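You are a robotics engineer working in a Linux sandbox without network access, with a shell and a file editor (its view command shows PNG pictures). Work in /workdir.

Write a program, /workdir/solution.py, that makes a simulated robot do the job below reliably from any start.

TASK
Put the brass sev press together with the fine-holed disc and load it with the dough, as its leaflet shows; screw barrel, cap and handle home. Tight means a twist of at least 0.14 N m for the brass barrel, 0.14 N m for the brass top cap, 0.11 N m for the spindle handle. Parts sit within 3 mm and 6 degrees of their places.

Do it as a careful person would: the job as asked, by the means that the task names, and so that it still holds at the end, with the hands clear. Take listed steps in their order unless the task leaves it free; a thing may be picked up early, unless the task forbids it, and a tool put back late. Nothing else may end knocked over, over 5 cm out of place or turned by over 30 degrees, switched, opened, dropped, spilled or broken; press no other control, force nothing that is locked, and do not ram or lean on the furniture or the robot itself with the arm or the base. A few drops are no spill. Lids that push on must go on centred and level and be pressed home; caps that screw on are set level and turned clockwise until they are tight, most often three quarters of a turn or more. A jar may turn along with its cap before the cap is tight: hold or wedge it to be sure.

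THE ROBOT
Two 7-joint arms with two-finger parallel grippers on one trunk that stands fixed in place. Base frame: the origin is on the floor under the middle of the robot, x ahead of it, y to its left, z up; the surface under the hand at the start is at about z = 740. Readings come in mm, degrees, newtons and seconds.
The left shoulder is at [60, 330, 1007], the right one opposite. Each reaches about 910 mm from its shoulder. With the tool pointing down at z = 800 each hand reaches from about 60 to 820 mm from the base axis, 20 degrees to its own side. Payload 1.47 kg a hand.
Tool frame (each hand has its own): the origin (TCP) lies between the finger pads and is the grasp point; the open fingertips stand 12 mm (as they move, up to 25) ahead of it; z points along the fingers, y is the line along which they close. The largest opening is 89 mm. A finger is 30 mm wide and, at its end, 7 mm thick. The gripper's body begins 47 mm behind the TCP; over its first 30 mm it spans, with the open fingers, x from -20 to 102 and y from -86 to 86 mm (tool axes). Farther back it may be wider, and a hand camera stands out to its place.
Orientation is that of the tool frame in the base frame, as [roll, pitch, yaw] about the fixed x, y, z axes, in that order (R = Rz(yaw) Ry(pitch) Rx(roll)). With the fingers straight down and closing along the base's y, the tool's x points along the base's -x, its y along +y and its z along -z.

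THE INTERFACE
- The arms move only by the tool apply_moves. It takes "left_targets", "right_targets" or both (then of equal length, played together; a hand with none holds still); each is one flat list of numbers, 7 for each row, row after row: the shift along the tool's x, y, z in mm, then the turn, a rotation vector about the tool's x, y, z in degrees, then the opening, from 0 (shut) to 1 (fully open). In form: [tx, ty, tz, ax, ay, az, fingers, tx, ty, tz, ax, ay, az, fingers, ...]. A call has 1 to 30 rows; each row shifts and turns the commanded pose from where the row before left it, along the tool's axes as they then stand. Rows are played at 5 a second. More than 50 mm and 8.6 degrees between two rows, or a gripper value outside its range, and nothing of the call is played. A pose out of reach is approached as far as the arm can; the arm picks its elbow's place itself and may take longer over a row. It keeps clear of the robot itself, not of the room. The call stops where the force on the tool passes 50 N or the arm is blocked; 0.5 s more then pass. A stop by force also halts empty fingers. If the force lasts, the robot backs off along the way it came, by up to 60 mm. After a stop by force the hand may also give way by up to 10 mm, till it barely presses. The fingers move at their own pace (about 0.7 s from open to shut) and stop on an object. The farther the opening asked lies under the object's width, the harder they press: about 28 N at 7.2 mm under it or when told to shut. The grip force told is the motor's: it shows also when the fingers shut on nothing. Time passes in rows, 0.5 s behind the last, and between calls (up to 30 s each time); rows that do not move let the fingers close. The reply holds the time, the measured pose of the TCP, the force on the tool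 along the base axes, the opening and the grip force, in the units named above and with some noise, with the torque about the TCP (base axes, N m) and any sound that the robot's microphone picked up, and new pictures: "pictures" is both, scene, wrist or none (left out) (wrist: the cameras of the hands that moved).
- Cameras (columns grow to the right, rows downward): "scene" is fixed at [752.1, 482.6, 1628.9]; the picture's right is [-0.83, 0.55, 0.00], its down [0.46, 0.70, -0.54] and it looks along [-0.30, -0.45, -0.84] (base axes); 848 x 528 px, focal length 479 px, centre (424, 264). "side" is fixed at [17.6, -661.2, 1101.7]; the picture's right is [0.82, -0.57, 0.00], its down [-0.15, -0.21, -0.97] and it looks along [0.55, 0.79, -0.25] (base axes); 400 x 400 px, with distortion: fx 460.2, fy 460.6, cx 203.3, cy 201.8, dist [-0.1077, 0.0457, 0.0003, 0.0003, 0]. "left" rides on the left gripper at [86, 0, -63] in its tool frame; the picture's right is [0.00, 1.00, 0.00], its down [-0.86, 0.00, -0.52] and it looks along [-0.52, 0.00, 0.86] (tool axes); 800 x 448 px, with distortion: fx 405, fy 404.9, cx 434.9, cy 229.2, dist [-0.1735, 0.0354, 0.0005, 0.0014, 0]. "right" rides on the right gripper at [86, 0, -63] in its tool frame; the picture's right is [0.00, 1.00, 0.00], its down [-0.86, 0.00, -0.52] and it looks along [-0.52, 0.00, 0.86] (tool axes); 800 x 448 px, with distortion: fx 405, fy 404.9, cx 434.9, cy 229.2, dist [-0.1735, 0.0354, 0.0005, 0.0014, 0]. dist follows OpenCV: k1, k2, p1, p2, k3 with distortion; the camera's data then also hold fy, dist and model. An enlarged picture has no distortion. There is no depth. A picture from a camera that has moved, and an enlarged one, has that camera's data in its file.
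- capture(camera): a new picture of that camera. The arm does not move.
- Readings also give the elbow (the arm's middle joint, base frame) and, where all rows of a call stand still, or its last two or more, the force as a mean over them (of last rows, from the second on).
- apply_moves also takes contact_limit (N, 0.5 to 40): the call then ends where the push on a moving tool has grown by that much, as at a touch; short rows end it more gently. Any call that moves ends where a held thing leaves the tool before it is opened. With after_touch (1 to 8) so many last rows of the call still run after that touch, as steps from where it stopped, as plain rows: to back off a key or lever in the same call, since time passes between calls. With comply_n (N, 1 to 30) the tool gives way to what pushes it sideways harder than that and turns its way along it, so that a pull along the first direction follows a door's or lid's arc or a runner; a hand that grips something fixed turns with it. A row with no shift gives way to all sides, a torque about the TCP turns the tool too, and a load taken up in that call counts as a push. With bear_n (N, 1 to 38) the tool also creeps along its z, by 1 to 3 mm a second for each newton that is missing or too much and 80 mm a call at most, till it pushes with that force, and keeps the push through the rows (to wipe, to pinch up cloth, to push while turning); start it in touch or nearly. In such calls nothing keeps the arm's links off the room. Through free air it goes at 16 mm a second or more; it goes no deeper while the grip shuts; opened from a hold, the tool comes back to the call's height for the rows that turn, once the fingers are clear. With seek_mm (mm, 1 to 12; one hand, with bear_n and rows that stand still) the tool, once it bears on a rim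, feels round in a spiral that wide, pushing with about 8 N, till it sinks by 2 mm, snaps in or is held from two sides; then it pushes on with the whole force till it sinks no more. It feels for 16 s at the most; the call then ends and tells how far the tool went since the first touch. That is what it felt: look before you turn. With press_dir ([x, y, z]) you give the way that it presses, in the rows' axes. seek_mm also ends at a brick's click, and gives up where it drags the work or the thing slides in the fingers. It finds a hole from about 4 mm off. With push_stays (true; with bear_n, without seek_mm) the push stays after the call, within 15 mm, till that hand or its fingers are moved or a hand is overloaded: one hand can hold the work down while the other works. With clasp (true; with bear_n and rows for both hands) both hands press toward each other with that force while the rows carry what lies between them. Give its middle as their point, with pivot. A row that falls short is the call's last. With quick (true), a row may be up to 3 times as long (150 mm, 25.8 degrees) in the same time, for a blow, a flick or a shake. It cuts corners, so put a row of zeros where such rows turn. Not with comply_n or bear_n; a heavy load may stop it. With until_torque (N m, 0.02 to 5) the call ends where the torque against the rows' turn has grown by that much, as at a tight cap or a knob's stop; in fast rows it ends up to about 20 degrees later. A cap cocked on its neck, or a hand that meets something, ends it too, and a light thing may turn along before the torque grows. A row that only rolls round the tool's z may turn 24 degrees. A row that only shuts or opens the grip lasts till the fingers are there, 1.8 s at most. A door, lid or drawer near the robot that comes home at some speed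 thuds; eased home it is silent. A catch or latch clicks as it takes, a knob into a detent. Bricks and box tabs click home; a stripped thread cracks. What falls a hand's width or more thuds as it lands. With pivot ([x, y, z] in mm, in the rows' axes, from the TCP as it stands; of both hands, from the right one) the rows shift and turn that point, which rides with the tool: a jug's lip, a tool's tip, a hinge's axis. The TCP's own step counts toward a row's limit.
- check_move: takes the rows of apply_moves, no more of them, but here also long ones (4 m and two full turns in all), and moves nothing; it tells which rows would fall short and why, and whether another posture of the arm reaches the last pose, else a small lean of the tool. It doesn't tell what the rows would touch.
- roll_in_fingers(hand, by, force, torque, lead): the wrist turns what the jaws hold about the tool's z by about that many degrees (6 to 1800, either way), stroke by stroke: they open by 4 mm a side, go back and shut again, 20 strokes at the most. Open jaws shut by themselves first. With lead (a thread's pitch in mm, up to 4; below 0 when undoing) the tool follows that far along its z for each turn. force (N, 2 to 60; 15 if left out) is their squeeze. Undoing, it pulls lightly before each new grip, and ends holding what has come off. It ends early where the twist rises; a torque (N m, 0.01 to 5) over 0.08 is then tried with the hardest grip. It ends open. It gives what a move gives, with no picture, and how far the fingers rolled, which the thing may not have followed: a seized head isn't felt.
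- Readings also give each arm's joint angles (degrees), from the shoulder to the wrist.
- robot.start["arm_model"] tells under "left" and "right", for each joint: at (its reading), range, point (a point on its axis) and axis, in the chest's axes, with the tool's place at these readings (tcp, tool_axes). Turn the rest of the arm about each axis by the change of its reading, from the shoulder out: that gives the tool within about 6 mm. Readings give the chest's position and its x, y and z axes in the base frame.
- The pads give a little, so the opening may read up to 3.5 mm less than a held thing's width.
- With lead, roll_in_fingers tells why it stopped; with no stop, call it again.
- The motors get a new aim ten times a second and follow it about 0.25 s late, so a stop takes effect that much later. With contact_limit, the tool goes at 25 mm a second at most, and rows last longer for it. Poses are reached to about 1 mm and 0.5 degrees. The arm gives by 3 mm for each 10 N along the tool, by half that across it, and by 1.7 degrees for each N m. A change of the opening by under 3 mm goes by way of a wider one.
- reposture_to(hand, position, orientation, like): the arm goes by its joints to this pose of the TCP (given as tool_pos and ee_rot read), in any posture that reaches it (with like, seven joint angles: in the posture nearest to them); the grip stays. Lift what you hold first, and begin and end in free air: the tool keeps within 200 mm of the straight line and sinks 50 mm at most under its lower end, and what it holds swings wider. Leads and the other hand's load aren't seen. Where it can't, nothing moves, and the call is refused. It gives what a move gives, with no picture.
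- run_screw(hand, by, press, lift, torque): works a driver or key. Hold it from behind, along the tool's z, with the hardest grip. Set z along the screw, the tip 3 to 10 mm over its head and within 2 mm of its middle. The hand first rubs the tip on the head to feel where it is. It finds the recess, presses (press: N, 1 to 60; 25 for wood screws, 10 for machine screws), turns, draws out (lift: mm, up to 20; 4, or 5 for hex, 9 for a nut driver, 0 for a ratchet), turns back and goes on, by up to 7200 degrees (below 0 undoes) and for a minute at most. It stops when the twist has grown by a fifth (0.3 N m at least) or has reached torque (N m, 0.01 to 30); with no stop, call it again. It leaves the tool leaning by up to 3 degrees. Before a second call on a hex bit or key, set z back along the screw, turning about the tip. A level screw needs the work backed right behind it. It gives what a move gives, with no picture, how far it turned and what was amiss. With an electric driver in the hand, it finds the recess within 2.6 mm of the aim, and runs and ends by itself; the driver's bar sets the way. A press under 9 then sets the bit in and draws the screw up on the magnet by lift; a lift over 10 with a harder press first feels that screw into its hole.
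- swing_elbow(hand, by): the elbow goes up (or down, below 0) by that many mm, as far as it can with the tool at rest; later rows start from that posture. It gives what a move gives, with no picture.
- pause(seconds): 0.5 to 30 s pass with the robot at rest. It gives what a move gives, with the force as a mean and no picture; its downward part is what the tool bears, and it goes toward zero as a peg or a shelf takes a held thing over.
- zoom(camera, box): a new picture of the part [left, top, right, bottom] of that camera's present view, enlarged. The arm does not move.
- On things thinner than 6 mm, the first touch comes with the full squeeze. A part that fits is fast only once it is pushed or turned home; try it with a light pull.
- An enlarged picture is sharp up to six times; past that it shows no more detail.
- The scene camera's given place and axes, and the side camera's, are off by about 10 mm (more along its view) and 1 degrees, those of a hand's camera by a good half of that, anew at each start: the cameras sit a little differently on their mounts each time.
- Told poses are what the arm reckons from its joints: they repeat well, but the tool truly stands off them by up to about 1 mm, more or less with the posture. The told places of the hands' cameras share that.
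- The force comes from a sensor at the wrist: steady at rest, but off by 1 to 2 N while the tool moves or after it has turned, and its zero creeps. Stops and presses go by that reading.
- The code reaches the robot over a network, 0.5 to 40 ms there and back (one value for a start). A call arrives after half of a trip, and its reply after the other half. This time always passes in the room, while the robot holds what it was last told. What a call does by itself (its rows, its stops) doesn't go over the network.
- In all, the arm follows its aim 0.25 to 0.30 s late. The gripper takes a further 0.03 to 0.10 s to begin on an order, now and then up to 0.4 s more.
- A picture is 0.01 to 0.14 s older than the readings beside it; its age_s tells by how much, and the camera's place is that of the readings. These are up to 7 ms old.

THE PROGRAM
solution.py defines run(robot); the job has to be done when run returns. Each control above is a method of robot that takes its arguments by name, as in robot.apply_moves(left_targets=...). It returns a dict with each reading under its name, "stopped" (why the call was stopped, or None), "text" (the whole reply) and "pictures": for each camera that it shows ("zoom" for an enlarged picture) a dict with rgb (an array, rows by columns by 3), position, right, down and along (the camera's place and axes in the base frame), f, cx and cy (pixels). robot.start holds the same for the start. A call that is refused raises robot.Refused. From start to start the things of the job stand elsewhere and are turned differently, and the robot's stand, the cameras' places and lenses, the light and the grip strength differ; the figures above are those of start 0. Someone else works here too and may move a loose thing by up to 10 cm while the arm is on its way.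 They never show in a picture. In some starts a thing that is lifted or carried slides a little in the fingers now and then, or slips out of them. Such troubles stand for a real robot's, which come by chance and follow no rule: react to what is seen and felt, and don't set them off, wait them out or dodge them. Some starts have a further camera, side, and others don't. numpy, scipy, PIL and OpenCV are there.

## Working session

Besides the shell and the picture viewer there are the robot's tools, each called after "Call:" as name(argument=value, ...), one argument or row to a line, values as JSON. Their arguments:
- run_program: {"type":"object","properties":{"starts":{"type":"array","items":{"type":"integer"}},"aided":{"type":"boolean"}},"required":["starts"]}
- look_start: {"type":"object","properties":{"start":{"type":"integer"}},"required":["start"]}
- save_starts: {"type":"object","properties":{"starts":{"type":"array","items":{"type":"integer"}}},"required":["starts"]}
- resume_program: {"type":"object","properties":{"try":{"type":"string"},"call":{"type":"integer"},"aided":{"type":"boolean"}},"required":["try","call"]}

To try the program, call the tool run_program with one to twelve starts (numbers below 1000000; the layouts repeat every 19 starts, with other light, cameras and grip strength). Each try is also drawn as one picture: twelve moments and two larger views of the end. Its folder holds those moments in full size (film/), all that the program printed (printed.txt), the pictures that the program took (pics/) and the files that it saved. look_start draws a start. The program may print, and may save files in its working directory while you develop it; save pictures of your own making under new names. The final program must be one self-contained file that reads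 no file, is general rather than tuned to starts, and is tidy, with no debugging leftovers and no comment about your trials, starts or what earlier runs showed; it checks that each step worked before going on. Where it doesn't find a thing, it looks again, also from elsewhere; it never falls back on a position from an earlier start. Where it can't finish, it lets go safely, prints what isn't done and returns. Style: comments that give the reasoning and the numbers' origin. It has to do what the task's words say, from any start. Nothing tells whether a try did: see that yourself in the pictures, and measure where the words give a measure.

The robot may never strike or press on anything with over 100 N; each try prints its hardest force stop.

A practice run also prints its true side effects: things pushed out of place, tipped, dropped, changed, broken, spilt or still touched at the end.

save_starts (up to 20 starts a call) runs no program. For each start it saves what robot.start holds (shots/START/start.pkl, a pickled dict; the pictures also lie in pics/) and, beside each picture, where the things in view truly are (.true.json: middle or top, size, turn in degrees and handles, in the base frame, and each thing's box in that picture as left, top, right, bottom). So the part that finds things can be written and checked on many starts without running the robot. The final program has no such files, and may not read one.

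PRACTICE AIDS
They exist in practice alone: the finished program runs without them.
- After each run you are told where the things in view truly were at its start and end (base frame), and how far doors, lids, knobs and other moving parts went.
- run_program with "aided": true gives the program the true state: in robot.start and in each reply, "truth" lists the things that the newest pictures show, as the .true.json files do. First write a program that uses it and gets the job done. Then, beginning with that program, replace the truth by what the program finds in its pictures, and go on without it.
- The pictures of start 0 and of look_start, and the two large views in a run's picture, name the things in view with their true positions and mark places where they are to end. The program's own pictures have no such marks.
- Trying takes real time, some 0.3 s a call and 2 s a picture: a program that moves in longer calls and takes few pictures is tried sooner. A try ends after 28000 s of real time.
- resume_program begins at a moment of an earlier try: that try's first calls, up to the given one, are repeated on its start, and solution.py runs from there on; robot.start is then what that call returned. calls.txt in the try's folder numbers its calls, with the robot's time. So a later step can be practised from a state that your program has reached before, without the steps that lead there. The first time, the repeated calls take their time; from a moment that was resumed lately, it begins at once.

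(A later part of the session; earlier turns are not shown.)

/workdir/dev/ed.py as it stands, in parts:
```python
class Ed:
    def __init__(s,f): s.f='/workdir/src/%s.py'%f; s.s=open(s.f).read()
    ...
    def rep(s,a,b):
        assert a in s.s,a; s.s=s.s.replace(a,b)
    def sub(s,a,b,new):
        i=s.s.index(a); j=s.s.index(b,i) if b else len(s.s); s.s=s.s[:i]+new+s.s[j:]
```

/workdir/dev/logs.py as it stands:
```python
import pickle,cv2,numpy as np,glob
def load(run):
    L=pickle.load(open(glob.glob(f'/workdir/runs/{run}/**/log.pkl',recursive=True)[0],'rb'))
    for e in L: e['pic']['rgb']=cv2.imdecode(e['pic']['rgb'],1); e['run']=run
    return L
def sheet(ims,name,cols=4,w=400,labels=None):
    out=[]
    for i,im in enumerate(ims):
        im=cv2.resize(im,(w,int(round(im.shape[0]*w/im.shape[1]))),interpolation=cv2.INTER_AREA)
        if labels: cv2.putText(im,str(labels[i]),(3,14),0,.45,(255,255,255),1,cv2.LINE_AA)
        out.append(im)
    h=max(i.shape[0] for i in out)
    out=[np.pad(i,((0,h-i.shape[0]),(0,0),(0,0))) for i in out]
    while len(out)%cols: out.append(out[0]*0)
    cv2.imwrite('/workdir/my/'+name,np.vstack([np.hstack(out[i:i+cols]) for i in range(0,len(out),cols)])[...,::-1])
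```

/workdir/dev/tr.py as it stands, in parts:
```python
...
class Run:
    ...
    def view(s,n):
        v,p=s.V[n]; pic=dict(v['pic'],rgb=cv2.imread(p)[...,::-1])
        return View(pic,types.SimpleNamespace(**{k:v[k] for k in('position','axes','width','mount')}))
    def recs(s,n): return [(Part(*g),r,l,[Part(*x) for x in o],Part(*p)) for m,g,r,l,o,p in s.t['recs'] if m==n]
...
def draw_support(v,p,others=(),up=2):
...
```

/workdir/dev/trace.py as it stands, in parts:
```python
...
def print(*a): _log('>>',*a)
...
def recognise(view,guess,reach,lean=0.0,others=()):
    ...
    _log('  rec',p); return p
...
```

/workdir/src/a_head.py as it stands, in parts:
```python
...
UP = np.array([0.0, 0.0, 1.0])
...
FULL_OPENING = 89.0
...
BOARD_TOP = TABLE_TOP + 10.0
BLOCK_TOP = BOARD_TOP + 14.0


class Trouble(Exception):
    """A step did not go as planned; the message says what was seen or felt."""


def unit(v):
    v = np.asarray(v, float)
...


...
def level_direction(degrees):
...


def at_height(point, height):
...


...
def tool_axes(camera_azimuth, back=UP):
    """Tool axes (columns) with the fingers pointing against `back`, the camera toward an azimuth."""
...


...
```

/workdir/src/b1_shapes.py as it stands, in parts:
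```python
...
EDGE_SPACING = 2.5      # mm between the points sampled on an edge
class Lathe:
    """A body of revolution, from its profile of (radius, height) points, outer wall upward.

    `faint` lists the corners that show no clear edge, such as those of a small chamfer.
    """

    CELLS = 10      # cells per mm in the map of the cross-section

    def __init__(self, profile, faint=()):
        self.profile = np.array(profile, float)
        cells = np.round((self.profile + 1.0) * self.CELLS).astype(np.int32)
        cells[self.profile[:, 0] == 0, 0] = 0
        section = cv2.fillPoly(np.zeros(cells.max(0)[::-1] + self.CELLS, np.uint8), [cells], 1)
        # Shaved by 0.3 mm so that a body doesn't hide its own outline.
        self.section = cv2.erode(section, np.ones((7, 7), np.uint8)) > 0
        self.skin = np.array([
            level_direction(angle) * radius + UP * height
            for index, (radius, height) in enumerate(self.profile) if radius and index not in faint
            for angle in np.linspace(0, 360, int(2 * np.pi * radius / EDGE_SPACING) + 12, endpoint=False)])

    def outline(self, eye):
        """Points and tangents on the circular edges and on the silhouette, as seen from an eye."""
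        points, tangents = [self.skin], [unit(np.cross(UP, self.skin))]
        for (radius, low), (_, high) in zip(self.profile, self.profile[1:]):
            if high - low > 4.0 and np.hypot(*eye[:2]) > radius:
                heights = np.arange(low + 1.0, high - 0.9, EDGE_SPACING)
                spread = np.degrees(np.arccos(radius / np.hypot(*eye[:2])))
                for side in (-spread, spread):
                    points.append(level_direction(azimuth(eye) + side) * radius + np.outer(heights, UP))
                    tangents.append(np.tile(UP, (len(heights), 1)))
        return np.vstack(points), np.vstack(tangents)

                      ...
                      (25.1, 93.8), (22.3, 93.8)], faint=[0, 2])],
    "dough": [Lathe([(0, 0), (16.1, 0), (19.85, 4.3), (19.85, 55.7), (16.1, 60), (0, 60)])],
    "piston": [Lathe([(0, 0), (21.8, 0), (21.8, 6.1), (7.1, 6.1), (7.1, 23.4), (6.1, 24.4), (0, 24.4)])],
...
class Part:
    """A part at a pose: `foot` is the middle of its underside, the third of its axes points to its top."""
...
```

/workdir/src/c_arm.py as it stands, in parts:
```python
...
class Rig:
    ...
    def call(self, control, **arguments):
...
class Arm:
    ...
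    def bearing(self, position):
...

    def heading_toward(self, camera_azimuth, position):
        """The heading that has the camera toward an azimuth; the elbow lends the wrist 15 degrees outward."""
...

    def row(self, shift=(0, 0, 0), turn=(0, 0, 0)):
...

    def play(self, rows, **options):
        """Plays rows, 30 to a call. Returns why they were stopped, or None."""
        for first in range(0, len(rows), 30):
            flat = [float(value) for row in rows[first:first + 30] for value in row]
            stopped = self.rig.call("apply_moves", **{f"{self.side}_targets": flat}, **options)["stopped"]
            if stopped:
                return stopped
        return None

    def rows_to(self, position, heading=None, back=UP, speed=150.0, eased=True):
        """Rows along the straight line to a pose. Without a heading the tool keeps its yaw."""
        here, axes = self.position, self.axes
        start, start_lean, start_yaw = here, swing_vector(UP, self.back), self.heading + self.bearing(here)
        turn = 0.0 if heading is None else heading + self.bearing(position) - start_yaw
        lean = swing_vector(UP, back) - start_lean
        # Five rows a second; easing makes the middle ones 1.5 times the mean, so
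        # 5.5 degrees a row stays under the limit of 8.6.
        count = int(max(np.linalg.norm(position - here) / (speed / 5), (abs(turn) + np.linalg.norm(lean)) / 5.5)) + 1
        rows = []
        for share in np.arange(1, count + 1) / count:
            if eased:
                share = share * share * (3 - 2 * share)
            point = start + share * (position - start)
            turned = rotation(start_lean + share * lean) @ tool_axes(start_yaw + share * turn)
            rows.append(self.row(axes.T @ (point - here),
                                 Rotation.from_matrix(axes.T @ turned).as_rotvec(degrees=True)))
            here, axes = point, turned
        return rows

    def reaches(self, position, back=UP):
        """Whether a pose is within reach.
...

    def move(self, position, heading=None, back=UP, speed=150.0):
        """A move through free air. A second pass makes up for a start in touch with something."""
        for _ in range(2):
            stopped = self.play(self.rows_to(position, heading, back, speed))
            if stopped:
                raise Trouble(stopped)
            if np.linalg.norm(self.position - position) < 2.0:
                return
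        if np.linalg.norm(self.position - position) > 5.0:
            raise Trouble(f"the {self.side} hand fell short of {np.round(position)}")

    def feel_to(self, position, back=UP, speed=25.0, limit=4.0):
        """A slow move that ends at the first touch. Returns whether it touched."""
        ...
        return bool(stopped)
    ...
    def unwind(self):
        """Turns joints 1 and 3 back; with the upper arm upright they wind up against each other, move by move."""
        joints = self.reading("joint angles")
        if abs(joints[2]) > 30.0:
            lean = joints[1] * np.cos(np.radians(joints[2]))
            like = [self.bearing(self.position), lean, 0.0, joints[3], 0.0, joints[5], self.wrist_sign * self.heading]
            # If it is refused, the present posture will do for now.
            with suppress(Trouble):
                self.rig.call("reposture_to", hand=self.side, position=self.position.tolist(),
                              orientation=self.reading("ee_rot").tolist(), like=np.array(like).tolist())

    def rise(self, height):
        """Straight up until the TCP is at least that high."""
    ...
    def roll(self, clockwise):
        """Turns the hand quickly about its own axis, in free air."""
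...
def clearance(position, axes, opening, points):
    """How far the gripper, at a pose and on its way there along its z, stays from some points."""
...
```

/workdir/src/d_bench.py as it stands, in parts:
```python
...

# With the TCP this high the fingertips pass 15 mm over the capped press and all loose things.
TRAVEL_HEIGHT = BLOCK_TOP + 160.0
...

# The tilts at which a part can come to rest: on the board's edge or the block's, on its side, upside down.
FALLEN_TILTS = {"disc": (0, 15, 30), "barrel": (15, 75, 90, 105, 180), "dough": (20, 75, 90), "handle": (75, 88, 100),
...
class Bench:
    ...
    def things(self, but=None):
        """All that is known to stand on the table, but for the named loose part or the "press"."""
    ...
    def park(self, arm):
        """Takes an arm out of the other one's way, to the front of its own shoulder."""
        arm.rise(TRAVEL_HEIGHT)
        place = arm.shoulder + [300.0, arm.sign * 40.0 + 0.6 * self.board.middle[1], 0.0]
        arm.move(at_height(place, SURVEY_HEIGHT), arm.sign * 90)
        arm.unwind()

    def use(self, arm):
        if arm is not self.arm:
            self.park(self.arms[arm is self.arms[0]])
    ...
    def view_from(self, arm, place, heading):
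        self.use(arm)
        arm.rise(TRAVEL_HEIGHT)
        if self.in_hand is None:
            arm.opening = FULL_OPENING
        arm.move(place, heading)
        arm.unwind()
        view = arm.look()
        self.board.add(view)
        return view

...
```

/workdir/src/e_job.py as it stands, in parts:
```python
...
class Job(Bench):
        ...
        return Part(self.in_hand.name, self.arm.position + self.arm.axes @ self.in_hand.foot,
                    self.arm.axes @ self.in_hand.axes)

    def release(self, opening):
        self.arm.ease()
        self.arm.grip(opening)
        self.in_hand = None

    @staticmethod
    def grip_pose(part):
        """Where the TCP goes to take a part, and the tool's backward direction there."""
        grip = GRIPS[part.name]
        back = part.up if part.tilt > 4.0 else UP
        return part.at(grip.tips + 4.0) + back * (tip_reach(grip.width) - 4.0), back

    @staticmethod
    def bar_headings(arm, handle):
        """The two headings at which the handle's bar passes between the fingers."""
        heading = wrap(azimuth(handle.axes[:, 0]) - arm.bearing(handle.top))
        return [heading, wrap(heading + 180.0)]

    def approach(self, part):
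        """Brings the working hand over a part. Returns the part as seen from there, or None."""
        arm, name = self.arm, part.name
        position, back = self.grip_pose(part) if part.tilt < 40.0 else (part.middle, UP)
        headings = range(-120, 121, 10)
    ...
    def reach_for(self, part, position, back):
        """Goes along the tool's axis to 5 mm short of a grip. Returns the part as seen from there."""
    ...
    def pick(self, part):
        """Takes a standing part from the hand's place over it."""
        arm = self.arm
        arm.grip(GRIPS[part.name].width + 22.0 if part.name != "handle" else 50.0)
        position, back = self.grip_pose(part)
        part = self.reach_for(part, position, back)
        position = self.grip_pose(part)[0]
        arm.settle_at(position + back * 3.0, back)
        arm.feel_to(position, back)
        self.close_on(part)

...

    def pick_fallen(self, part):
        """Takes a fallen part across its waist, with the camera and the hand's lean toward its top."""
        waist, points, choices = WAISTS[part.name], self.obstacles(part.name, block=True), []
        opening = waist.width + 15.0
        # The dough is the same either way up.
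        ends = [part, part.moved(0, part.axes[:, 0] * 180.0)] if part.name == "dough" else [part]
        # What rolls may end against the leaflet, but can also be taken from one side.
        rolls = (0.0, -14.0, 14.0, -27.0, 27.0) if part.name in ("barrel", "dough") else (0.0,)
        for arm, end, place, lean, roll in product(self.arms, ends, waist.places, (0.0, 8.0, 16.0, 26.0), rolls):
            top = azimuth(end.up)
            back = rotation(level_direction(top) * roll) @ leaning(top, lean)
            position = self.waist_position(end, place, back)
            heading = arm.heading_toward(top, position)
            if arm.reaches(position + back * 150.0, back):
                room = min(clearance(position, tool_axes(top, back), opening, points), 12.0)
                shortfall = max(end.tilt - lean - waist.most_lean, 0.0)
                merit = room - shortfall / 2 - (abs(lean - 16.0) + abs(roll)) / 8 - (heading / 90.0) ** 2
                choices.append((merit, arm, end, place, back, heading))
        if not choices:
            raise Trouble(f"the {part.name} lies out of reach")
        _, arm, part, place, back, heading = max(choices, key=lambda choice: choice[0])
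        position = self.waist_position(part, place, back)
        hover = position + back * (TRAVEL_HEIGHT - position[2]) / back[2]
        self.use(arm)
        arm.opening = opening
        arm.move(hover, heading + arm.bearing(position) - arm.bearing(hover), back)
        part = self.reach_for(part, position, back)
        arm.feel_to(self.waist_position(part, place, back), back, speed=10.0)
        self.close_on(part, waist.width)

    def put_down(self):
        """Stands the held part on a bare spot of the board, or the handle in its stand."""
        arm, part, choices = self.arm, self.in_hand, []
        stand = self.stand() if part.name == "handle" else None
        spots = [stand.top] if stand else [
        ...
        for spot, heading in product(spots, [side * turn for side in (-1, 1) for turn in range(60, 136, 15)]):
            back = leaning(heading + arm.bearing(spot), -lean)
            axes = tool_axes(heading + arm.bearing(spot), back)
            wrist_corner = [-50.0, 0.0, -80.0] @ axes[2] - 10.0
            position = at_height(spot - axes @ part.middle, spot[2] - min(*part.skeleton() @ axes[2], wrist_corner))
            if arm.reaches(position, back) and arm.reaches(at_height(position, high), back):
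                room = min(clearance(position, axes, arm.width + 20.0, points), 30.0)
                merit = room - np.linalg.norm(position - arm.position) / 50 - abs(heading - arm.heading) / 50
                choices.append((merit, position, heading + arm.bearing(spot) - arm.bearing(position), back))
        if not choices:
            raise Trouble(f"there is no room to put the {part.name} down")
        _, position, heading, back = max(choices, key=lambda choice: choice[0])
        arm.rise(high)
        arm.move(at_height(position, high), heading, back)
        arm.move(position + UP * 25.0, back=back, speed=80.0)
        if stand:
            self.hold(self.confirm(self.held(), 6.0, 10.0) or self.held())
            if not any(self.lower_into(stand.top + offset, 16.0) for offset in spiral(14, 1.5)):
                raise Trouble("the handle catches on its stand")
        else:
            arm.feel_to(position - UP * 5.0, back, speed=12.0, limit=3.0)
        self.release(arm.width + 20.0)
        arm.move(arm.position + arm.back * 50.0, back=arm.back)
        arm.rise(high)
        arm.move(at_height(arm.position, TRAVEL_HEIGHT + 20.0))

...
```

```bash
cd /workdir && cat dev/trace.py dev/drop.py dev/d.py dev/mkresume.py dev/tr.py dev/ed.py; ls runs/025_start8 | head
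```

```text
# ---- development tracing (not part of the final program) ----
import pickle as _pk, time as _time, traceback as _tb, builtins as _bi
_T=[]; _TR={}; _N=[0]; _J=[None]; _V=[]
_KEY=dict(disc='fine',handle='spindle')
def _f(x):
    if isinstance(x,Part): return '%s%s t%.0f s%.2f%s'%(x.name,_f(x.foot),x.tilt,x.support,_err(x))
    if isinstance(x,np.ndarray): return '['+','.join('%.1f'%v for v in x.ravel())+']'
    if isinstance(x,float): return '%.2f'%x
    if isinstance(x,(list,tuple)): return '('+' '.join(map(_f,x))+')'
    if isinstance(x,(View,Arm)): return ''
    return str(x)
def _err(p):
    t=[t for k,t in _TR.items() if _KEY.get(p.name,p.name) in k]
    return ' e'+_f(p.middle-t[0]['centre']) if t else ''
def _log(*a): _log2(*a); open('trace.txt','a').write(_T[-1]+'\n')
def _log2(*a): _T.append('%d %.0fs '%(_N[0],_J[0].rig.readings['clock'] if _J[0] else 0)+' '.join(map(_f,a)))
def print(*a): _log('>>',*a)
_call=Rig.call
def _c(self,control,**k):
    _N[0]+=1
    try: r=_call(self,control,**k)
    except Trouble as t: _log('>> REFUSED',str(t)[:150]); raise
    if control=='reposture_to': _log('reposture',r[k['hand']+'_joint angles'],np.array(r[k['hand']+'_tool_pos'])-k['position'],r['stopped'])
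    for t in r.get('truth',[]): _TR[t['name']]=t
    if r.get('pictures') and _J[0] and _J[0].arm:
        a=_J[0].arm; _V.append(dict(n=_N[0],position=a.position,axes=a.axes,width=a.width,mount=a.mount.copy(),pic={k:v for k,v in list(r['pictures'].values())[0].items() if k!='rgb'}))
    if 'sound' in r.get('text','') or r.get('sound'): _log('SOUND',r.get('sound') or [l for l in r['text'].split('\n') if 'sound' in l])
    return r
Rig.call=_c
_S={}
def _state(j): return dict(loose={k:(p.foot,p.axes) for k,p in j.loose.items()},others=[(p.name,p.foot) for p in j.others],base=j.base,block=j.block,blue=j.board.blue.copy(),bare=j.board.bare.copy(),built=list(j.built),mounts=[a.mount for a in j.arms],arm=j.arms.index(j.arm),board=(j.board.middle,j.board.sides,j.board.half_size),opening=j.arm.opening,in_hand=j.in_hand and (j.in_hand.name,j.in_hand.foot,j.in_hand.axes))
def _wrap(cls,name,show=None,save=False):
    fn=getattr(cls,name)
    def w(self,*a,**k):
        if isinstance(self,Job): _J[0]=self
        if save: _S[_N[0]]=_state(self); _log('--',name,*a)
        r=fn(self,*a,**k)
        if show: _log(name,*show(self,r,*a))
        return r
    setattr(cls,name,w)
_R=[]
_rec=recognise
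def recognise(view,guess,reach,lean=0.0,others=()):
    p=_rec(view,guess,reach,lean,others); _R.append((_N[0],(guess.name,guess.foot,guess.axes),reach,lean,[(o.name,o.foot,o.axes) for o in others],(p.name,p.foot,p.axes)))
    _log('  rec',p); return p
_wrap(Job,'build')
_wrap(Job,'calibrate',lambda s,r:(s.arm.side,s.arm.mount,s.at_home('ring')))
_wrap(Job,'get_ready',lambda s,r,a:(['%s:%.2f'%(k,p.support) for k,p in s.loose.items()],[o.name for o in s.others]))
for _n in('install','bring_to_press','screw_home','pick_fallen','put_down','search_for'):
    if hasattr(Job,_n): _wrap(Job,_n,save=True)
_wrap(Job,'close_on',lambda s,r,*p:(s.arm.side,s.arm.width,s.in_hand.foot,'w%.0f'%s.arm.wrist))
_wrap(Job,'measure_fit',lambda s,r:(r,s.in_hand.foot,s.at_home('ring')))
_wrap(Job,'lower_into',lambda s,r,m,d:(r,s.arm.position,d))
_wrap(Job,'inspect',lambda s,r,n:(r,))
_wrap(Arm,'twist',lambda s,r,*a:(r,s.position,'w%.0f'%s.wrist,s.reading('force'),float(s.reading('moment')[2])))
for _n in('move',): _wrap(Arm,_n,lambda s,r,*a:(s.side[0],s.position.round(),'lean%.0f h%.0f'%(angle_between(s.back,UP),s.heading),'elbow%.0f'%s.reading('elbow')[2],str(s.reading('joint angles').round().astype(int).tolist())))
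_run=run
def run(robot):
    t0=_time.process_time()
    try: _run(robot)
    except Exception: _log('>> CRASH',_tb.format_exc()[-900:])
    _log('>> cpu %.0f'%(_time.process_time()-t0))
    open('trace.txt','w').write('\n'.join(_T)+'\n'); _pk.dump(dict(start={k:({c:dict(p,rgb=p['rgb'].shape) for c,p in v.items()} if k=='pictures' else v) for k,v in robot.start.items()},views=_V,states=_S,recs=_R),open('trace.pkl','wb'))

# ---- development only: lets each part fall once, to exercise the recovery ----
_DROP={}
_carry=Job.carry
def _dropping(self,foot):
    name=self.in_hand.name; arm=self.arm
    if not _DROP:
        rng=np.random.default_rng(int(abs(self.block[0])*1000)%9973); _DROP.update({n:rng.uniform(size=3) for n in DROPS}); _DROP['x']=0
    if name in _DROP:
        u=_DROP.pop(name)
        spots=[s for s in self.board.bare_spots() if all(np.linalg.norm((s-t.middle)*LEVEL)>110 for t in self.things()) and arm.reaches(s+UP*220) and self.board.outside(s)<-70]
        spot=spots[int(u[0]*len(spots))]
        tilt=dict(disc=0,barrel=45,dough=55,piston=10,cap=10,handle=20)[name]
        arm.rise(arm.position[2]+890-self.held().bottom); arm.move(at_height(spot,arm.position[2]),60)
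        back=leaning(u[1]*360,tilt)
        while not arm.reaches(spot+UP*100+back*self.in_hand.foot[2],back): u[1]+=.1; back=leaning(u[1]*360,tilt)
        arm.move(spot+UP*100+back*self.in_hand.foot[2],back=back)
        arm.move(spot+UP*(40 if tilt!=10 else 100)+back*self.in_hand.foot[2],back=back)
        arm.grip(arm.width+30); self.in_hand=None
        raise Trouble('test drop')
    _carry(self,foot)
Job.carry=_dropping
DROPS=('disc','barrel','dough','handle')
DROPS=('dough','handle','piston','cap')
# python dev/mkresume.py RUN CALL -> dev/resume.py (restores the Job's knowledge at that call)
import sys,pickle,base64,zlib,glob,re
run,n=sys.argv[1],int(sys.argv[2]); d=glob.glob('/workdir/runs/'+run)[0]; t=pickle.load(open(d+'/trace.pkl','rb'))
start=t.get('start')
if start is None:
    start=pickle.load(open('/workdir/shots/%s/start.pkl'%re.search(r'start(\d+)',d)[1],'rb')); start['pictures']={c:dict(p,rgb=p['rgb'].shape) for c,p in start['pictures'].items()}
k=max(k for k in t['states'] if k<=n); print('state of call',k)
blob=base64.b64encode(zlib.compress(pickle.dumps((start,t['states'][k],n)))).decode()
open('/workdir/dev/resume.py','w').write('''

# ---- development only: resume ----
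import base64 as _b64, zlib as _zl
_start,_st,_N[0]=_pk.loads(_zl.decompress(_b64.b64decode("%s")))
class _Proxy:
    def __init__(s,r):
        s._r=r; s.start={**_start,'pictures':{c:dict(p,rgb=np.zeros(p['rgb'],np.uint8)) for c,p in _start['pictures'].items()}}
    def __getattr__(s,k): return getattr(s._r,k)
def _restore(j):
    _J[0]=j; j.arm=j.arms[_st['arm']]; j.rig.call('pause',seconds=0.5)
    j.loose={k:Part(k,*v) for k,v in _st['loose'].items()}; j.others=[Part(*o) for o in _st['others']]
    j.base,j.block,j.built=_st['base'],_st.get('block',_st['base']),_st['built']
    for a,m in zip(j.arms,_st['mounts']): a.mount=m
    j.board.middle,j.board.sides,j.board.half_size=_st['board']; j.board.blue,j.board.bare=_st['blue'],_st['bare']
    j.arm.opening=_st['opening']; j.in_hand=_st['in_hand'] and Part(*_st['in_hand'])
def _go(j):
    for name in STEPS:
        if name not in j.built:
            j.install(name)
            if name==_LAST: break
_LAST=%r
def _build(j): _restore(j); _go(j)
Job.build=_build
_run2=run
def run(robot): _run2(_Proxy(robot))
'''%(blob,sys.argv[3] if len(sys.argv)>3 else 'handle'))
# helpers to reload the views of a traced run
import types,json,os
from logs import *
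for f in sorted(glob.glob('/workdir/src/[a-e]*.py')): exec(open(f).read())
np.set_printoptions(precision=2,suppress=True,linewidth=170)
class Run:
    def __init__(s,name):
        s.dir=glob.glob('/workdir/runs/'+name)[0]; s.t=pickle.load(open(s.dir+'/trace.pkl','rb'))
        s.pics=sorted([p for p in glob.glob(s.dir+'/pics/*.png') if not os.path.basename(p).startswith('000')],key=lambda p:int(os.path.basename(p).split('_')[0]))
        s.V={v['n']:(v,p) for v,p in zip(s.t['views'],s.pics[len(s.pics)-len(s.t['views']):])}
    def view(s,n):
        v,p=s.V[n]; pic=dict(v['pic'],rgb=cv2.imread(p)[...,::-1])
        return View(pic,types.SimpleNamespace(**{k:v[k] for k in('position','axes','width','mount')}))
    def recs(s,n): return [(Part(*g),r,l,[Part(*x) for x in o],Part(*p)) for m,g,r,l,o,p in s.t['recs'] if m==n]
def draw(v,parts,up=1):
    im=cv2.resize(v.rgb,None,fx=up,fy=up,interpolation=cv2.INTER_CUBIC)
    for p,c in zip(parts,[(255,0,255),(0,255,0),(0,255,255),(255,0,0)]*9):
        pts,_=p.outline(v,[q for q in parts if q is not p]); uv=(v.project(pts)+.5)*up-.5
        for u in uv: cv2.circle(im,tuple(np.round(u*16).astype(int)),24,c,-1,cv2.LINE_AA,4)
    return im
def show(items,name='s.png',cols=3,w=400):
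    ims=[];lab=[]
    for run,n in items:
        r=Run(run); v=r.view(n); R=r.recs(n); ims.append(draw(v,[R[0][4]] if R else [])); lab.append('%s %d'%(run,n))
    sheet(ims,name,cols,w,lab)
def draw_support(v,p,others=(),up=2):
    im=cv2.resize(v.rgb,None,fx=up,fy=up,interpolation=cv2.INTER_CUBIC)
    m=EdgeMatch(v,p,0.5,others)
    for pts,c in ((p.outline(v,others)[0],(255,0,0)),(m.local@p.axes.T+p.foot,(0,255,0))):
        uv=(v.project(pts)+.5)*up-.5
        if c[0]: U=uv
        for u in uv: cv2.circle(im,tuple(np.round(u*16).astype(int)),40,c,-1,cv2.LINE_AA,4)
    c=(U.min(0)+U.max(0))/2; h=np.ptp(U,axis=0).max()*.56
    return cv2.getRectSubPix(im,(int(2*h),int(2*h)),tuple(c))
class Ed:
    def __init__(s,f): s.f='/workdir/src/%s.py'%f; s.s=open(s.f).read()
    def __enter__(s): return s
    def __exit__(s,t,*a):
        if t is None: open(s.f,'w').write(s.s)
    def rep(s,a,b):
        assert a in s.s,a; s.s=s.s.replace(a,b)
    def sub(s,a,b,new):
        i=s.s.index(a); j=s.s.index(b,i) if b else len(s.s); s.s=s.s[:i]+new+s.s[j:]
calls.txt
film
film.png
pics
printed.txt
solution.py
trace.pkl
trace.txt
```

```bash
cd /workdir && awk '$1>=255 && $1<=285' runs/025_start8/trace.txt | cut -c1-190 | head -50; echo ...; awk '$1>=395 && $1<=420' runs/025_start8/trace.txt | cut -c1-220 | head -50
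```

```text
255 380s move r [332.0,98.0,939.0] lean55 h53 elbow1222 [75, 34, 3, 85, -42, 100, -26]
256 383s move r [477.0,53.0,938.0] lean0 h53 elbow1265 [40, 20, 3, 96, -1, 64, -53]
257 383s   rec dough[472.3,101.7,763.6] t7 s0.56 e[124.3,-5.2,23.3]
257 383s   rec dough[470.0,108.2,797.2] t2 s0.59 e[124.4,-0.1,57.2]
257 383s   rec dough[466.1,108.0,802.9] t1 s0.53 e[121.6,-1.1,62.9]
257 383s   rec dough[468.9,109.7,824.7] t0 s0.61 e[123.9,0.6,84.7]
257 383s   rec dough[469.3,109.4,825.3] t1 s0.62 e[123.9,0.5,85.3]
257 383s   rec dough[464.5,100.1,836.2] t8 s0.74 e[122.7,-6.6,95.9]
257 383s   rec dough[469.2,104.5,843.8] t3 s0.89 e[124.0,-2.8,103.7]
257 383s   rec dough[470.6,104.3,843.7] t4 s0.92 e[124.7,-3.0,103.6]
257 383s   rec dough[467.7,104.4,843.8] t3 s0.86 e[123.3,-2.9,103.7]
257 383s   rec dough[461.8,102.2,854.1] t15 s0.56 e[122.8,-1.6,113.0]
257 383s inspect None
257 383s -- search_for dough
259 383s   rec dough[356.1,102.8,737.6] t2 s0.27 e[11.8,-6.5,-2.4]
260 383s   rec dough[354.1,80.6,769.5] t89 s0.66 e[-0.9,-0.1,0.2]
262 400s move r [466.0,12.0,1030.0] lean0 h-120 elbow1286 [52, 10, -13, 94, 2, 76, 118]
264 400s   rec dough[339.2,108.5,741.4] t9 s0.44 e[-2.3,2.2,1.1]
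265 400s   rec dough[333.1,137.3,771.4] t92 s0.79 e[-1.6,0.1,0.5]
266 412s move r [359.0,-308.0,1030.0] lean0 h-90 elbow1260 [40, -41, -26, 138, -17, 80, 108]
267 416s move l [344.0,110.0,923.0] lean0 h80 elbow1301 [21, -19, 16, 143, 6, 56, 75]
268 416s   rec dough[335.0,137.8,771.7] t91 s0.66 e[-0.0,0.5,1.3]
268 416s -- search_for dough
270 416s   rec dough[355.1,81.2,771.1] t89 s0.68 e[0.0,0.5,1.4]
271 416s   rec dough[334.9,137.8,771.7] t90 s0.67 e[0.1,0.6,1.5]
272 416s   rec dough[344.9,83.2,738.7] t23 s0.46 e[4.1,-15.0,-3.7]
273 423s move l [468.0,194.0,1030.0] lean0 h108 elbow1305 [7, -10, 10, 117, 2, 73, 107]
275 423s   rec dough[468.6,-13.0,754.5] t7 s0.43 e[126.0,-119.5,14.3]
276 423s   rec dough[354.4,81.7,770.6] t89 s0.74 e[-0.7,1.0,1.1]
277 435s move l [345.0,109.0,924.0] lean0 h80 elbow1300 [20, -19, 17, 143, 6, 56, 75]
278 435s   rec dough[355.6,80.9,771.4] t89 s0.66 e[0.6,0.2,1.8]
278 435s -- search_for dough
280 435s   rec dough[355.0,81.1,771.0] t89 s0.68 e[-0.0,0.4,1.4]
281 435s   rec dough[334.9,137.8,772.0] t90 s0.67 e[0.0,0.6,1.7]
282 435s   rec dough[346.0,86.3,746.7] t23 s0.47 e[5.2,-11.9,4.3]
283 442s move l [467.0,194.0,1030.0] lean0 h109 elbow1304 [6, -10, 12, 117, 2, 72, 107]
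285 442s   rec dough[354.5,81.9,770.3] t89 s0.73 e[-0.6,1.2,0.7]
...
395 642s move l [467.0,193.0,1029.0] lean0 h108 elbow1305 [12, -10, 6, 117, 1, 72, 107]
397 642s   rec dough[469.3,-16.3,751.5] t8 s0.44 e[127.4,-122.8,11.2]
398 642s   rec dough[358.5,97.6,735.9] t8 s0.25 e[10.5,-8.7,-4.4]
399 642s   rec dough[354.4,81.5,770.2] t89 s0.74 e[-0.5,0.8,0.8]
400 653s move l [345.0,108.0,925.0] lean0 h80 elbow1301 [25, -18, 12, 142, 5, 56, 77]
401 653s   rec dough[355.3,81.3,770.8] t89 s0.67 e[0.4,0.6,1.3]
401 653s -- pick_fallen dough[355.3,81.3,770.8] t89 s0.67 e[0.4,0.6,1.3]
402 657s move l [360.0,432.0,1029.0] lean0 h90 elbow1282 [-5, -32, -11, 136, -6, 77, 95]
404 666s move r [328.0,159.0,925.0] lean16 h48 elbow1239 [78, 29, -16, 85, -4, 78, -45]
405 667s move r [328.0,158.0,926.0] lean16 h48 elbow1240 [78, 29, -16, 85, -4, 78, -45]
407 673s   rec dough[354.3,81.5,770.4] t89 s0.86 e[-1.0,0.7,0.9]
409 676s close_on right 39.20 [-36.4,1.0,28.0] w45
409 676s -- put_down
410 679s move r [340.0,122.0,970.0] lean16 h51 elbow1261 [77, 22, -17, 89, -6, 81, -48]
413 687s move r [353.0,168.0,968.0] lean70 h-56 elbow1259 [113, 24, -38, 113, -69, 61, 120]
415 689s >> Trouble with the dough: the right hand fell short of [354. 171. 818.].
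415 689s -- put_down
417 691s move r [353.0,168.0,968.0] lean70 h-56 elbow1259 [113, 24, -38, 113, -69, 61, 120]
419 692s >> Setting it down here instead: the right hand fell short of [354. 171. 818.].
```

```bash
cd /workdir/dev && cat > t20.py <<'E'
from tr import *
r=Run('025_start8'); ims=[];lab=[]
for n in (265,268,276,407):
    v=r.view(n); g,re,l,o,p=r.recs(n)[0]
    ims.append(draw_support(v,p,o)); lab.append(str(n))
sheet(ims,'s.png',2,520,lab)
E
python t20.py; sed -n '413,417p' ../runs/025_start8/calls.txt | cut -c1-400
```

```text
413 687.3 s apply_moves
414 688.0 s apply_moves
415 688.8 s apply_moves
416 690.2 s apply_moves
417 691.0 s apply_moves
```

View /workdir/my/s.png

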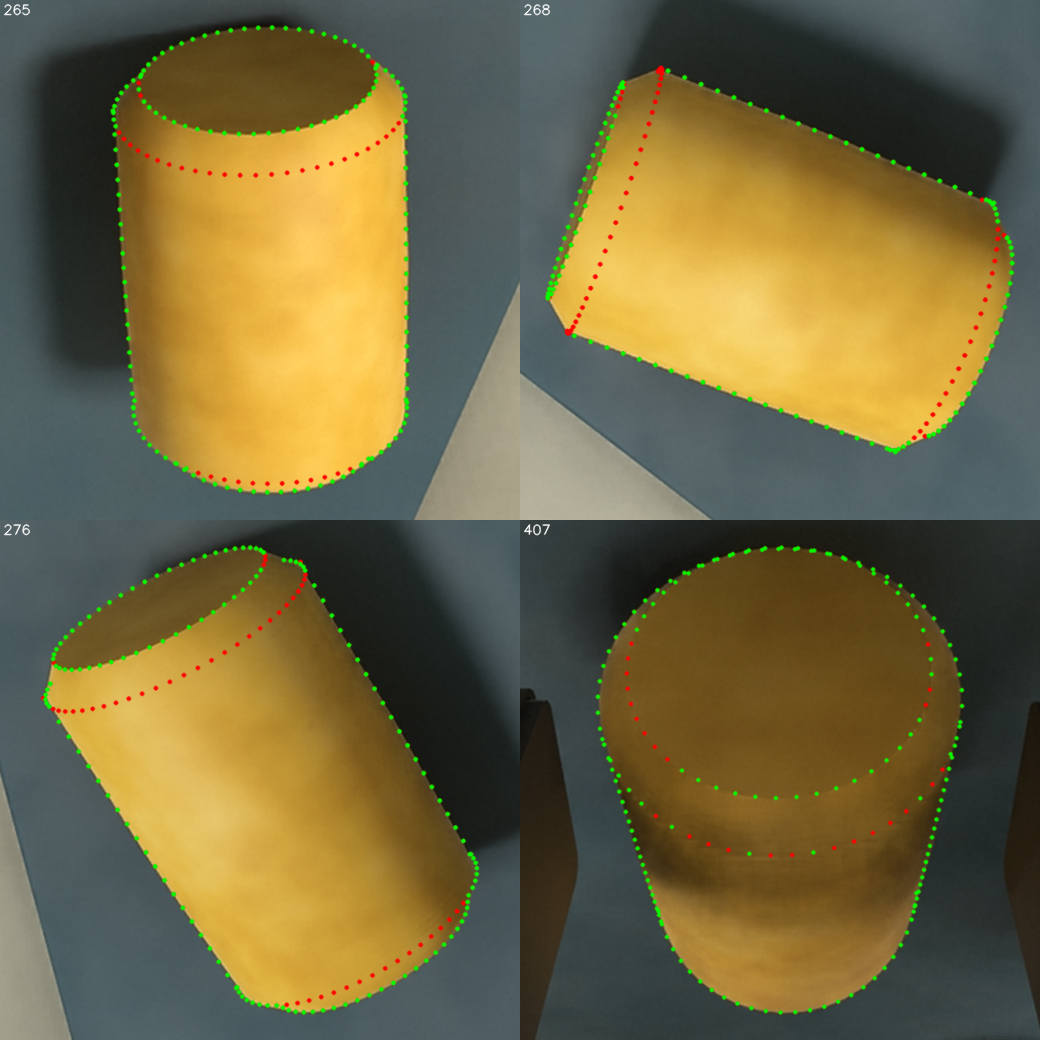

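```bash
cd /workdir/dev && cat fk.py | head -40; python - <<'E'
import pickle
s=pickle.load(open('/workdir/runs/025_start8/trace.pkl','rb'))['start']
for k in('left','right'): print(s['arm_model'][k]['range'])
E
cat reg.py; sed -n '1,12p' ../runs/025_start8/printed.txt | cut -c1-300; awk '$1>=419' ../runs/025_start8/trace.txt | grep -v "rec " | cut -c1-200 | head -30
```

```text
from tr import *
s=pickle.load(open('../shots/0/start.pkl','rb')); m=s['arm_model']['right']
def fk(q):
    R=np.eye(3); t=np.zeros(3)
    for a,p,ax in zip(np.array(q)-m['at'],np.array(m['point']),np.array(m['axis'])):
        r=rotation(unit(ax)*a); t=t+R@(p-r@p); R=R@r
    return R@m['tcp']+t,R@np.array(m['tool_axes']).T
for q in ([101,28,-76,93,27,81,101],[142,43,-149,137,21,82,68],[80,25,-48,94,19,66,-71],[70,-10,-50,130,-8,60,22]):
    p,R=fk(q)
    def res(x):
        a,B=fk(np.insert(x,2,0)); return np.r_[a-p,(B-R).ravel()*200]
    x=np.insert(least_squares(res,[q[0]+q[2],0,q[3],0,q[5],q[6]]).x,2,0)
    D=np.array([fk(np.array(q)*(1-u)+x*u)[0]-p for u in np.linspace(0,1,11)]); print(x.round(),D.min(0).round(),D.max(0).round())
[[-175.0, 175.0], [-116.0, 118.0], [-175.0, 175.0], [-3.0, 181.0], [-175.0, 175.0], [-95.0, 178.0], [-175.0, 175.0]]
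[[-175.0, 175.0], [-116.0, 118.0], [-175.0, 175.0], [-3.0, 181.0], [-175.0, 175.0], [-95.0, 178.0], [-175.0, 175.0]]
from tr import *
import time,sys
from collections import defaultdict
rng=np.random.default_rng(0); D=[]
for run in sys.argv[1:]:
    r=Run(run); seen=defaultdict(int)
    for n,g,re,l,o,p in r.t['recs']:
        v=r.V[n][0]; d=np.linalg.norm(p[1]-v['position']); key=(g[0],re,l,int(d/100))
        if seen[key]: continue
        v=r.view(n); o=[Part(*x) for x in o]; p=fit(v,Part(*p),np.array([3,3,3,4,4,4.]),o)
        if p.support>.72: seen[key]+=1; D.append((run,n,v,p,re,l,o))
t=time.time(); S=defaultdict(list); bad=[]; I=[]
for run,n,v,p,re,l,o in D:
    for k in range(3):
        sh=rng.uniform(-1,1,3)*[.7*re,.7*re,min(re,8)]; tu=unit(rng.normal(size=3)*LEVEL)*rng.uniform(0,l+4) if p.name!='ring' else np.zeros(3)
        q=recognise(v,p.moved(sh,tu),re,l,o); ok=q.support>p.support-.06
        S[p.name].append(ok)
        if not ok: bad.append('%s/%d %s r%d l%d %.2f/%.2f'%(run[9:],n,p.name,re,l,q.support,p.support)+' top%s foot%s'%((q.top-p.top).round(0)@v.tool[1].round(1),(q.foot-p.foot).round(0)@v.tool[1].round(1))); I.append(draw_support(v,q,o,1))
print({k:'%d/%d'%(sum(v),len(v)) for k,v in S.items()},'%.2fs each'%((time.time()-t)/len(D)/3)); print('; '.join(bad[:25]))
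if I: sheet(I[:8],'s.png',4,330)
419 692s >> Setting it down here instead: the right hand fell short of [354. 171. 818.].
423 696s move r [353.0,168.0,999.0] lean70 h-56 elbow1269 [114, 20, -38, 112, -69, 63, 116]
423 696s >> Stopped: the dough could not be put in.
425 698s move r [354.0,168.0,1010.0] lean70 h-56 elbow1271 [114, 19, -38, 112, -69, 64, 115]
427 705s move r [360.0,-309.0,1030.0] lean0 h-90 elbow1168 [80, -64, -46, 134, -41, 98, 135]
428 708s reposture (-15.00 -36.60 14.70 137.70 8.50 78.10 81.10) [0.3,-0.2,0.0] None
428 708s >> Not done: dough, piston, cap, handle.
428 708s >> cpu 201
```

```bash
cd /workdir/dev && cp -r ../src /tmp/src_before26 && python - <<'E'
from ed import *
with Ed('b1_shapes') as e:
    e.rep('''    `faint` lists the corners that show no clear edge, such as those of a small chamfer.
''','''    `faint` lists the corners that show no clear edge, `soft` the rounded ones, which
    show only where they form the silhouette.
''')
    e.rep('''    def __init__(self, profile, faint=()):
        self.profile = np.array(profile, float)
''','''    def __init__(self, profile, faint=(), soft=()):
        self.profile = np.array(profile, float)
''')
    e.sub('''        self.skin = np.array([
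            level_direction(angle) * radius''','''        for (radius, low), (_, high) in zip''','''        corners, outward = (np.array(items) for items in zip(*[
            (corner, level_direction(angle)) for corner, (radius, _) in enumerate(self.profile)
            if radius and corner not in faint
            for angle in np.linspace(0, 360, int(2 * np.pi * radius / EDGE_SPACING) + 12, endpoint=False)]))
        self.skin = outward * self.profile[corners, :1] + UP * self.profile[corners, 1:]
        self.soft = np.isin(corners, soft)
        # The normals of the two faces that meet at each of these points.
        faces = unit(np.roll(self.profile, -1, axis=0) - self.profile)[np.array([corners - 1, corners])]
        self.normals = outward * faces[..., 1:] - UP * faces[..., :1]

    def outline(self, eye):
        """Points and tangents on the circular edges and on the silhouette, as seen from an eye."""
        facing = np.sum(self.normals * (eye - self.skin), axis=2) > 0
        edges = self.skin[~(self.soft & facing.all(0))]
        points, tangents = [edges], [unit(np.cross(UP, edges))]
''')
    e.rep('''(16.1, 60), (0, 60)])],''','''(16.1, 60), (0, 60)], soft=[2, 3])],''')
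with Ed('a_head') as e:
    e.rep('''BLOCK_TOP = BOARD_TOP + 14.0
''','''BLOCK_TOP = BOARD_TOP + 14.0
# With the TCP this high the fingertips pass 15 mm over the capped press and all loose things.
TRAVEL_HEIGHT = BLOCK_TOP + 160.0
# From here a hand's camera sees the whole depth of the board.
SURVEY_HEIGHT = BOARD_TOP + 280.0
''')
with Ed('d_bench') as e:
    e.sub('# With the TCP this high the fingertips pass','# The tilts at which','')
with Ed('c_arm') as e:
    e.rep('''    def play(self, rows, **options):
        """Plays rows, 30 to a call. Returns why they were stopped, or None."""
        for first in range(0, len(rows), 30):
            flat = [float(value) for row in rows[first:first + 30] for value in row]
            stopped = self.rig.call("apply_moves", **{f"{self.side}_targets": flat}, **options)["stopped"]
''','''    def targets(self, rows):
        return {f"{self.side}_targets": np.ravel(rows).tolist()}

    def play(self, rows, **options):
        """Plays rows, 30 to a call. Returns why they were stopped, or None."""
        for first in range(0, len(rows), 30):
            stopped = self.rig.call("apply_moves", **self.targets(rows[first:first + 30]), **options)["stopped"]
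''')
    e.rep('speed=150.0, eased=True):','speed=150.0, eased=True, most=None):')
    e.rep('''        rows = []
        for share in np.arange(1, count + 1) / count:
''','''        rows = []
        for share in np.linspace(0.0, 1.0, (most or count) + 1)[1:]:
''')
    e.rep('speed=150.0, eased=True, most=None):','speed=150.0, eased=True, count=None):')
    e.rep('''        count = int(max(np.linalg.norm(position - here) / (speed / 5), (abs(turn) + np.linalg.norm(lean)) / 5.5)) + 1
''','''        needed = int(max(np.linalg.norm(position - here) / (speed / 5), (abs(turn) + np.linalg.norm(lean)) / 5.5)) + 1
''')
    e.rep('(most or count) + 1','(count or needed) + 1')
    e.rep('''    def move(self, position, heading=None, back=UP, speed=150.0):
''','''    def can_go(self, position, heading, back, onward):
        """Whether the trunk and the joints' ends let the hand get to a pose, and from there on to another place."""
        axes = tool_axes(heading + self.bearing(position), back)
        rows = self.rows_to(position, heading, back, count=20) + [self.row((onward - position) @ axes / 4)] * 4
        return "every row is in reach" in self.rig.call("check_move", **self.targets(rows))["text"]

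    def move(self, position, heading=None, back=UP, speed=150.0):
''')
    e.rep('''            # If it is refused, the present posture will do for now.
            with suppress(Trouble):
''','''            # The tool may sink by 50 mm meanwhile. If it is refused, the present posture will do for now.
            with suppress(Trouble):
                self.rise(TRAVEL_HEIGHT + 60.0)
''')
with Ed('e_job') as e:
    e.rep('''        arm.opening = FULL_OPENING
        arm.move(hover, heading + arm.bearing(position) - arm.bearing(hover), back)
        arm.unwind()
        return self.confirm''','''        arm.unwind()
        arm.opening = FULL_OPENING
        arm.move(hover, heading + arm.bearing(position) - arm.bearing(hover), back)
        return self.confirm''')
    e.sub('''            heading = arm.heading_toward(top, position)
            if arm.reaches(position + back * 150.0, back):''','''        part = self.reach_for(part, position, back)
        arm.feel_to(self.waist_position''','''            hover = position + back * (TRAVEL_HEIGHT - position[2]) / back[2]
            heading = arm.heading_toward(top, hover)
            if arm.reaches(hover, back):
                room = min(clearance(position, tool_axes(top, back), opening, points), 12.0)
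                shortfall = max(end.tilt - lean - waist.most_lean, 0.0)
                merit = room - shortfall / 2 - (abs(lean - 16.0) + abs(roll)) / 8 - (heading / 90.0) ** 2
                choices.append((merit, arm, hover, heading, back, position, end, place))
        arm, hover, heading, back, position, part, place = self.best_way(choices, f"take the {part.name}")
        self.use(arm)
        arm.opening = opening
        arm.move(hover, heading, back)
''')
    e.rep('''    def pick_fallen(self, part):
''','''    @staticmethod
    def best_way(choices, purpose):
        """The best choice that an arm can follow; each begins with its merit, the arm and the way it has to go."""
        for _, arm, *way in sorted(choices, key=lambda choice: -choice[0])[:150]:
            if arm.can_go(*way[:4]):
                return arm, *way
        raise Trouble(f"there is no way to {purpose}")

    def pick_fallen(self, part):
''')
    e.sub('''                choices.append((merit, position, heading + arm.bearing(spot)''','''        arm.move(position + UP * 25.0, back=back, speed=80.0)''','''                heading += arm.bearing(spot) - arm.bearing(position)
                choices.append((merit, arm, at_height(position, high), heading, back, position - UP * 5.0))
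        arm.rise(high)
        _, hover, heading, back, position = self.best_way(choices, f"put the {part.name} down")
        arm.move(hover, heading, back)
''')
    e.rep('arm.move(position + UP * 25.0, back=back, speed=80.0)','arm.move(position + UP * 30.0, back=back, speed=80.0)')
    e.rep('arm.feel_to(position - UP * 5.0, back, speed=12.0, limit=3.0)','arm.feel_to(position, back, speed=12.0, limit=3.0)')
E
grep -rh "every row is in reach" ../runs/*/printed.txt | head -2 | cut -c1-300; grep -rh "fall short" ../runs/*/printed.txt | head -2 | cut -c1-400
cat > t21.py <<'E'
from tr import *
import sys
for run in sys.argv[1:]:
    r=Run(run); out=[]
    for n,g,re,l,o,p in r.t['recs']:
        if g[0]!='dough' or n not in r.V: continue
        v=r.view(n); o=[Part(*x) for x in o]; q=recognise(v,Part(*g),re,l,o)
        out.append('%d:%.2f/t%.0f/z%.0f'%(n,q.support,q.tilt,q.bottom))
    print(run,' '.join(out[:32]))
E
python t21.py 025_start8 020_start2 020_start5 020_start1 016_start16 016_start33
```

```text
025_start8 217:0.96/t0/z749 222:1.00/t0/z750 226:0.09/t5/z749 231:0.28/t2/z769 231:0.46/t20/z789 231:0.33/t21/z794 231:0.71/t7/z831 231:0.64/t13/z827 231:0.75/t16/z834 231:0.92/t5/z844 231:0.92/t5/z844 231:0.93/t5/z844 231:0.59/t18/z861 233:0.22/t8/z734 235:0.97/t0/z750 240:0.97/t0/z750 244:0.97/t0/z750 257:0.67/t24/z776 257:0.62/t3/z781 257:0.57/t1/z817 257:0.53/t20/z807 257:0.89/t3/z843 257:0.84/t12/z840 257:0.83/t2/z844 257:0.93/t3/z843 257:0.82/t4/z844 257:0.61/t20/z868 259:0.27/t1/z735 260:0.90/t89/z749 264:0.52/t12/z731 265:0.98/t92/z750 268:0.89/t91/z751
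020_start2 32:0.90/t0/z748 156:0.77/t0/z749 160:0.96/t0/z750 167:0.93/t1/z882
020_start5 32:0.89/t0/z751 162:1.00/t0/z749 166:0.99/t0/z750 174:0.93/t0/z883
020_start1 27:0.91/t0/z751 173:1.00/t0/z749 177:0.99/t0/z750 186:0.92/t0/z884Traceback (most recent call last):
  File "/workdir/dev/t21.py", line 4, in <module>
    r=Run(run); out=[]
  File "/workdir/dev/tr.py", line 8, in __init__
    s.dir=glob.glob('/workdir/runs/'+name)[0]; s.t=pickle.load(open(s.dir+'/trace.pkl','rb'))
                                                               ~~~~^^^^^^^^^^^^^^^^^^^^^^^^^
FileNotFoundError: [Errno 2] No such file or directory: '/workdir/runs/016_start16/trace.pkl'
```

```bash
cd /workdir/dev && cat t8.py | head -30; python t8.py 025_start8 020_start2 020_start5 2>&1 | cut -c1-200 | head -30; cd .. && grep -n "_N\[0\]=" dev/resume.py | cut -c1-60; python dev/mkresume.py 022_start8 214; sh build.sh dev/drop.py dev/d.py dev/trace.py dev/resume.py
```

```text
from tr import *
import sys,re
from collections import defaultdict
S=defaultdict(list); O=list(HOME)
for run in sys.argv[1:]:
    r=Run(run)
    for l in open(r.dir+'/trace.txt'):
        m=re.match(r'(\d+) \S+ inspect (\w+)\[([^\]]*)\].* e\[([^\]]*)\]',l)
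        if not m: continue
        n=int(m[1]); name=m[2]; st=r.t['states'][max(k for k in r.t['states'] if k<n)]; v=r.view(n); base=st['base']
        i=O.index(name)
        for k,lab in ((i,'there'),(i+1,'absent')):
            home=Part(O[k],base+UP*HOME[O[k]]); press=[Part(x,base+UP*HOME[x]) for x in O[:k] if x in('ring','barrel','cap')]
            q=find_in_press(v,home,press)
            S[O[k],lab].append('-' if q is None else '%d:%.0f,%.0f'%(q.support*100,q.foot[2]-home.foot[2],q.tilt))
for k,v in S.items(): print(k,*v)
('disc', 'there') 0:0,0 0:0,0
('barrel', 'absent') - -
('barrel', 'there') 72:2,0
('dough', 'absent') 76:65,16
('dough', 'there') 96:-1,0 89:-1,0
('piston', 'absent') - -
('piston', 'there') 95:0,0 91:-0,0
('cap', 'absent') - -
5:_start,_st,_N[0]=_pk.loads(_zl.decompress(_b64.b64decode("
state of call 214
1762 solution.py
```

```bash
cd /workdir/dev && cat > t20.py <<'E'
from tr import *
r=Run('020_start2'); ims=[];lab=[]
for n in (32,156):
    v=r.view(n); g,re,l,o,p=r.recs(n)[0]; p=recognise(v,g,re,l,o)
    ims.append(draw_support(v,p,o)); lab.append(str(n))
sheet(ims,'s.png',2,420,lab)
E
python t20.py
```

```text
(no output)
```

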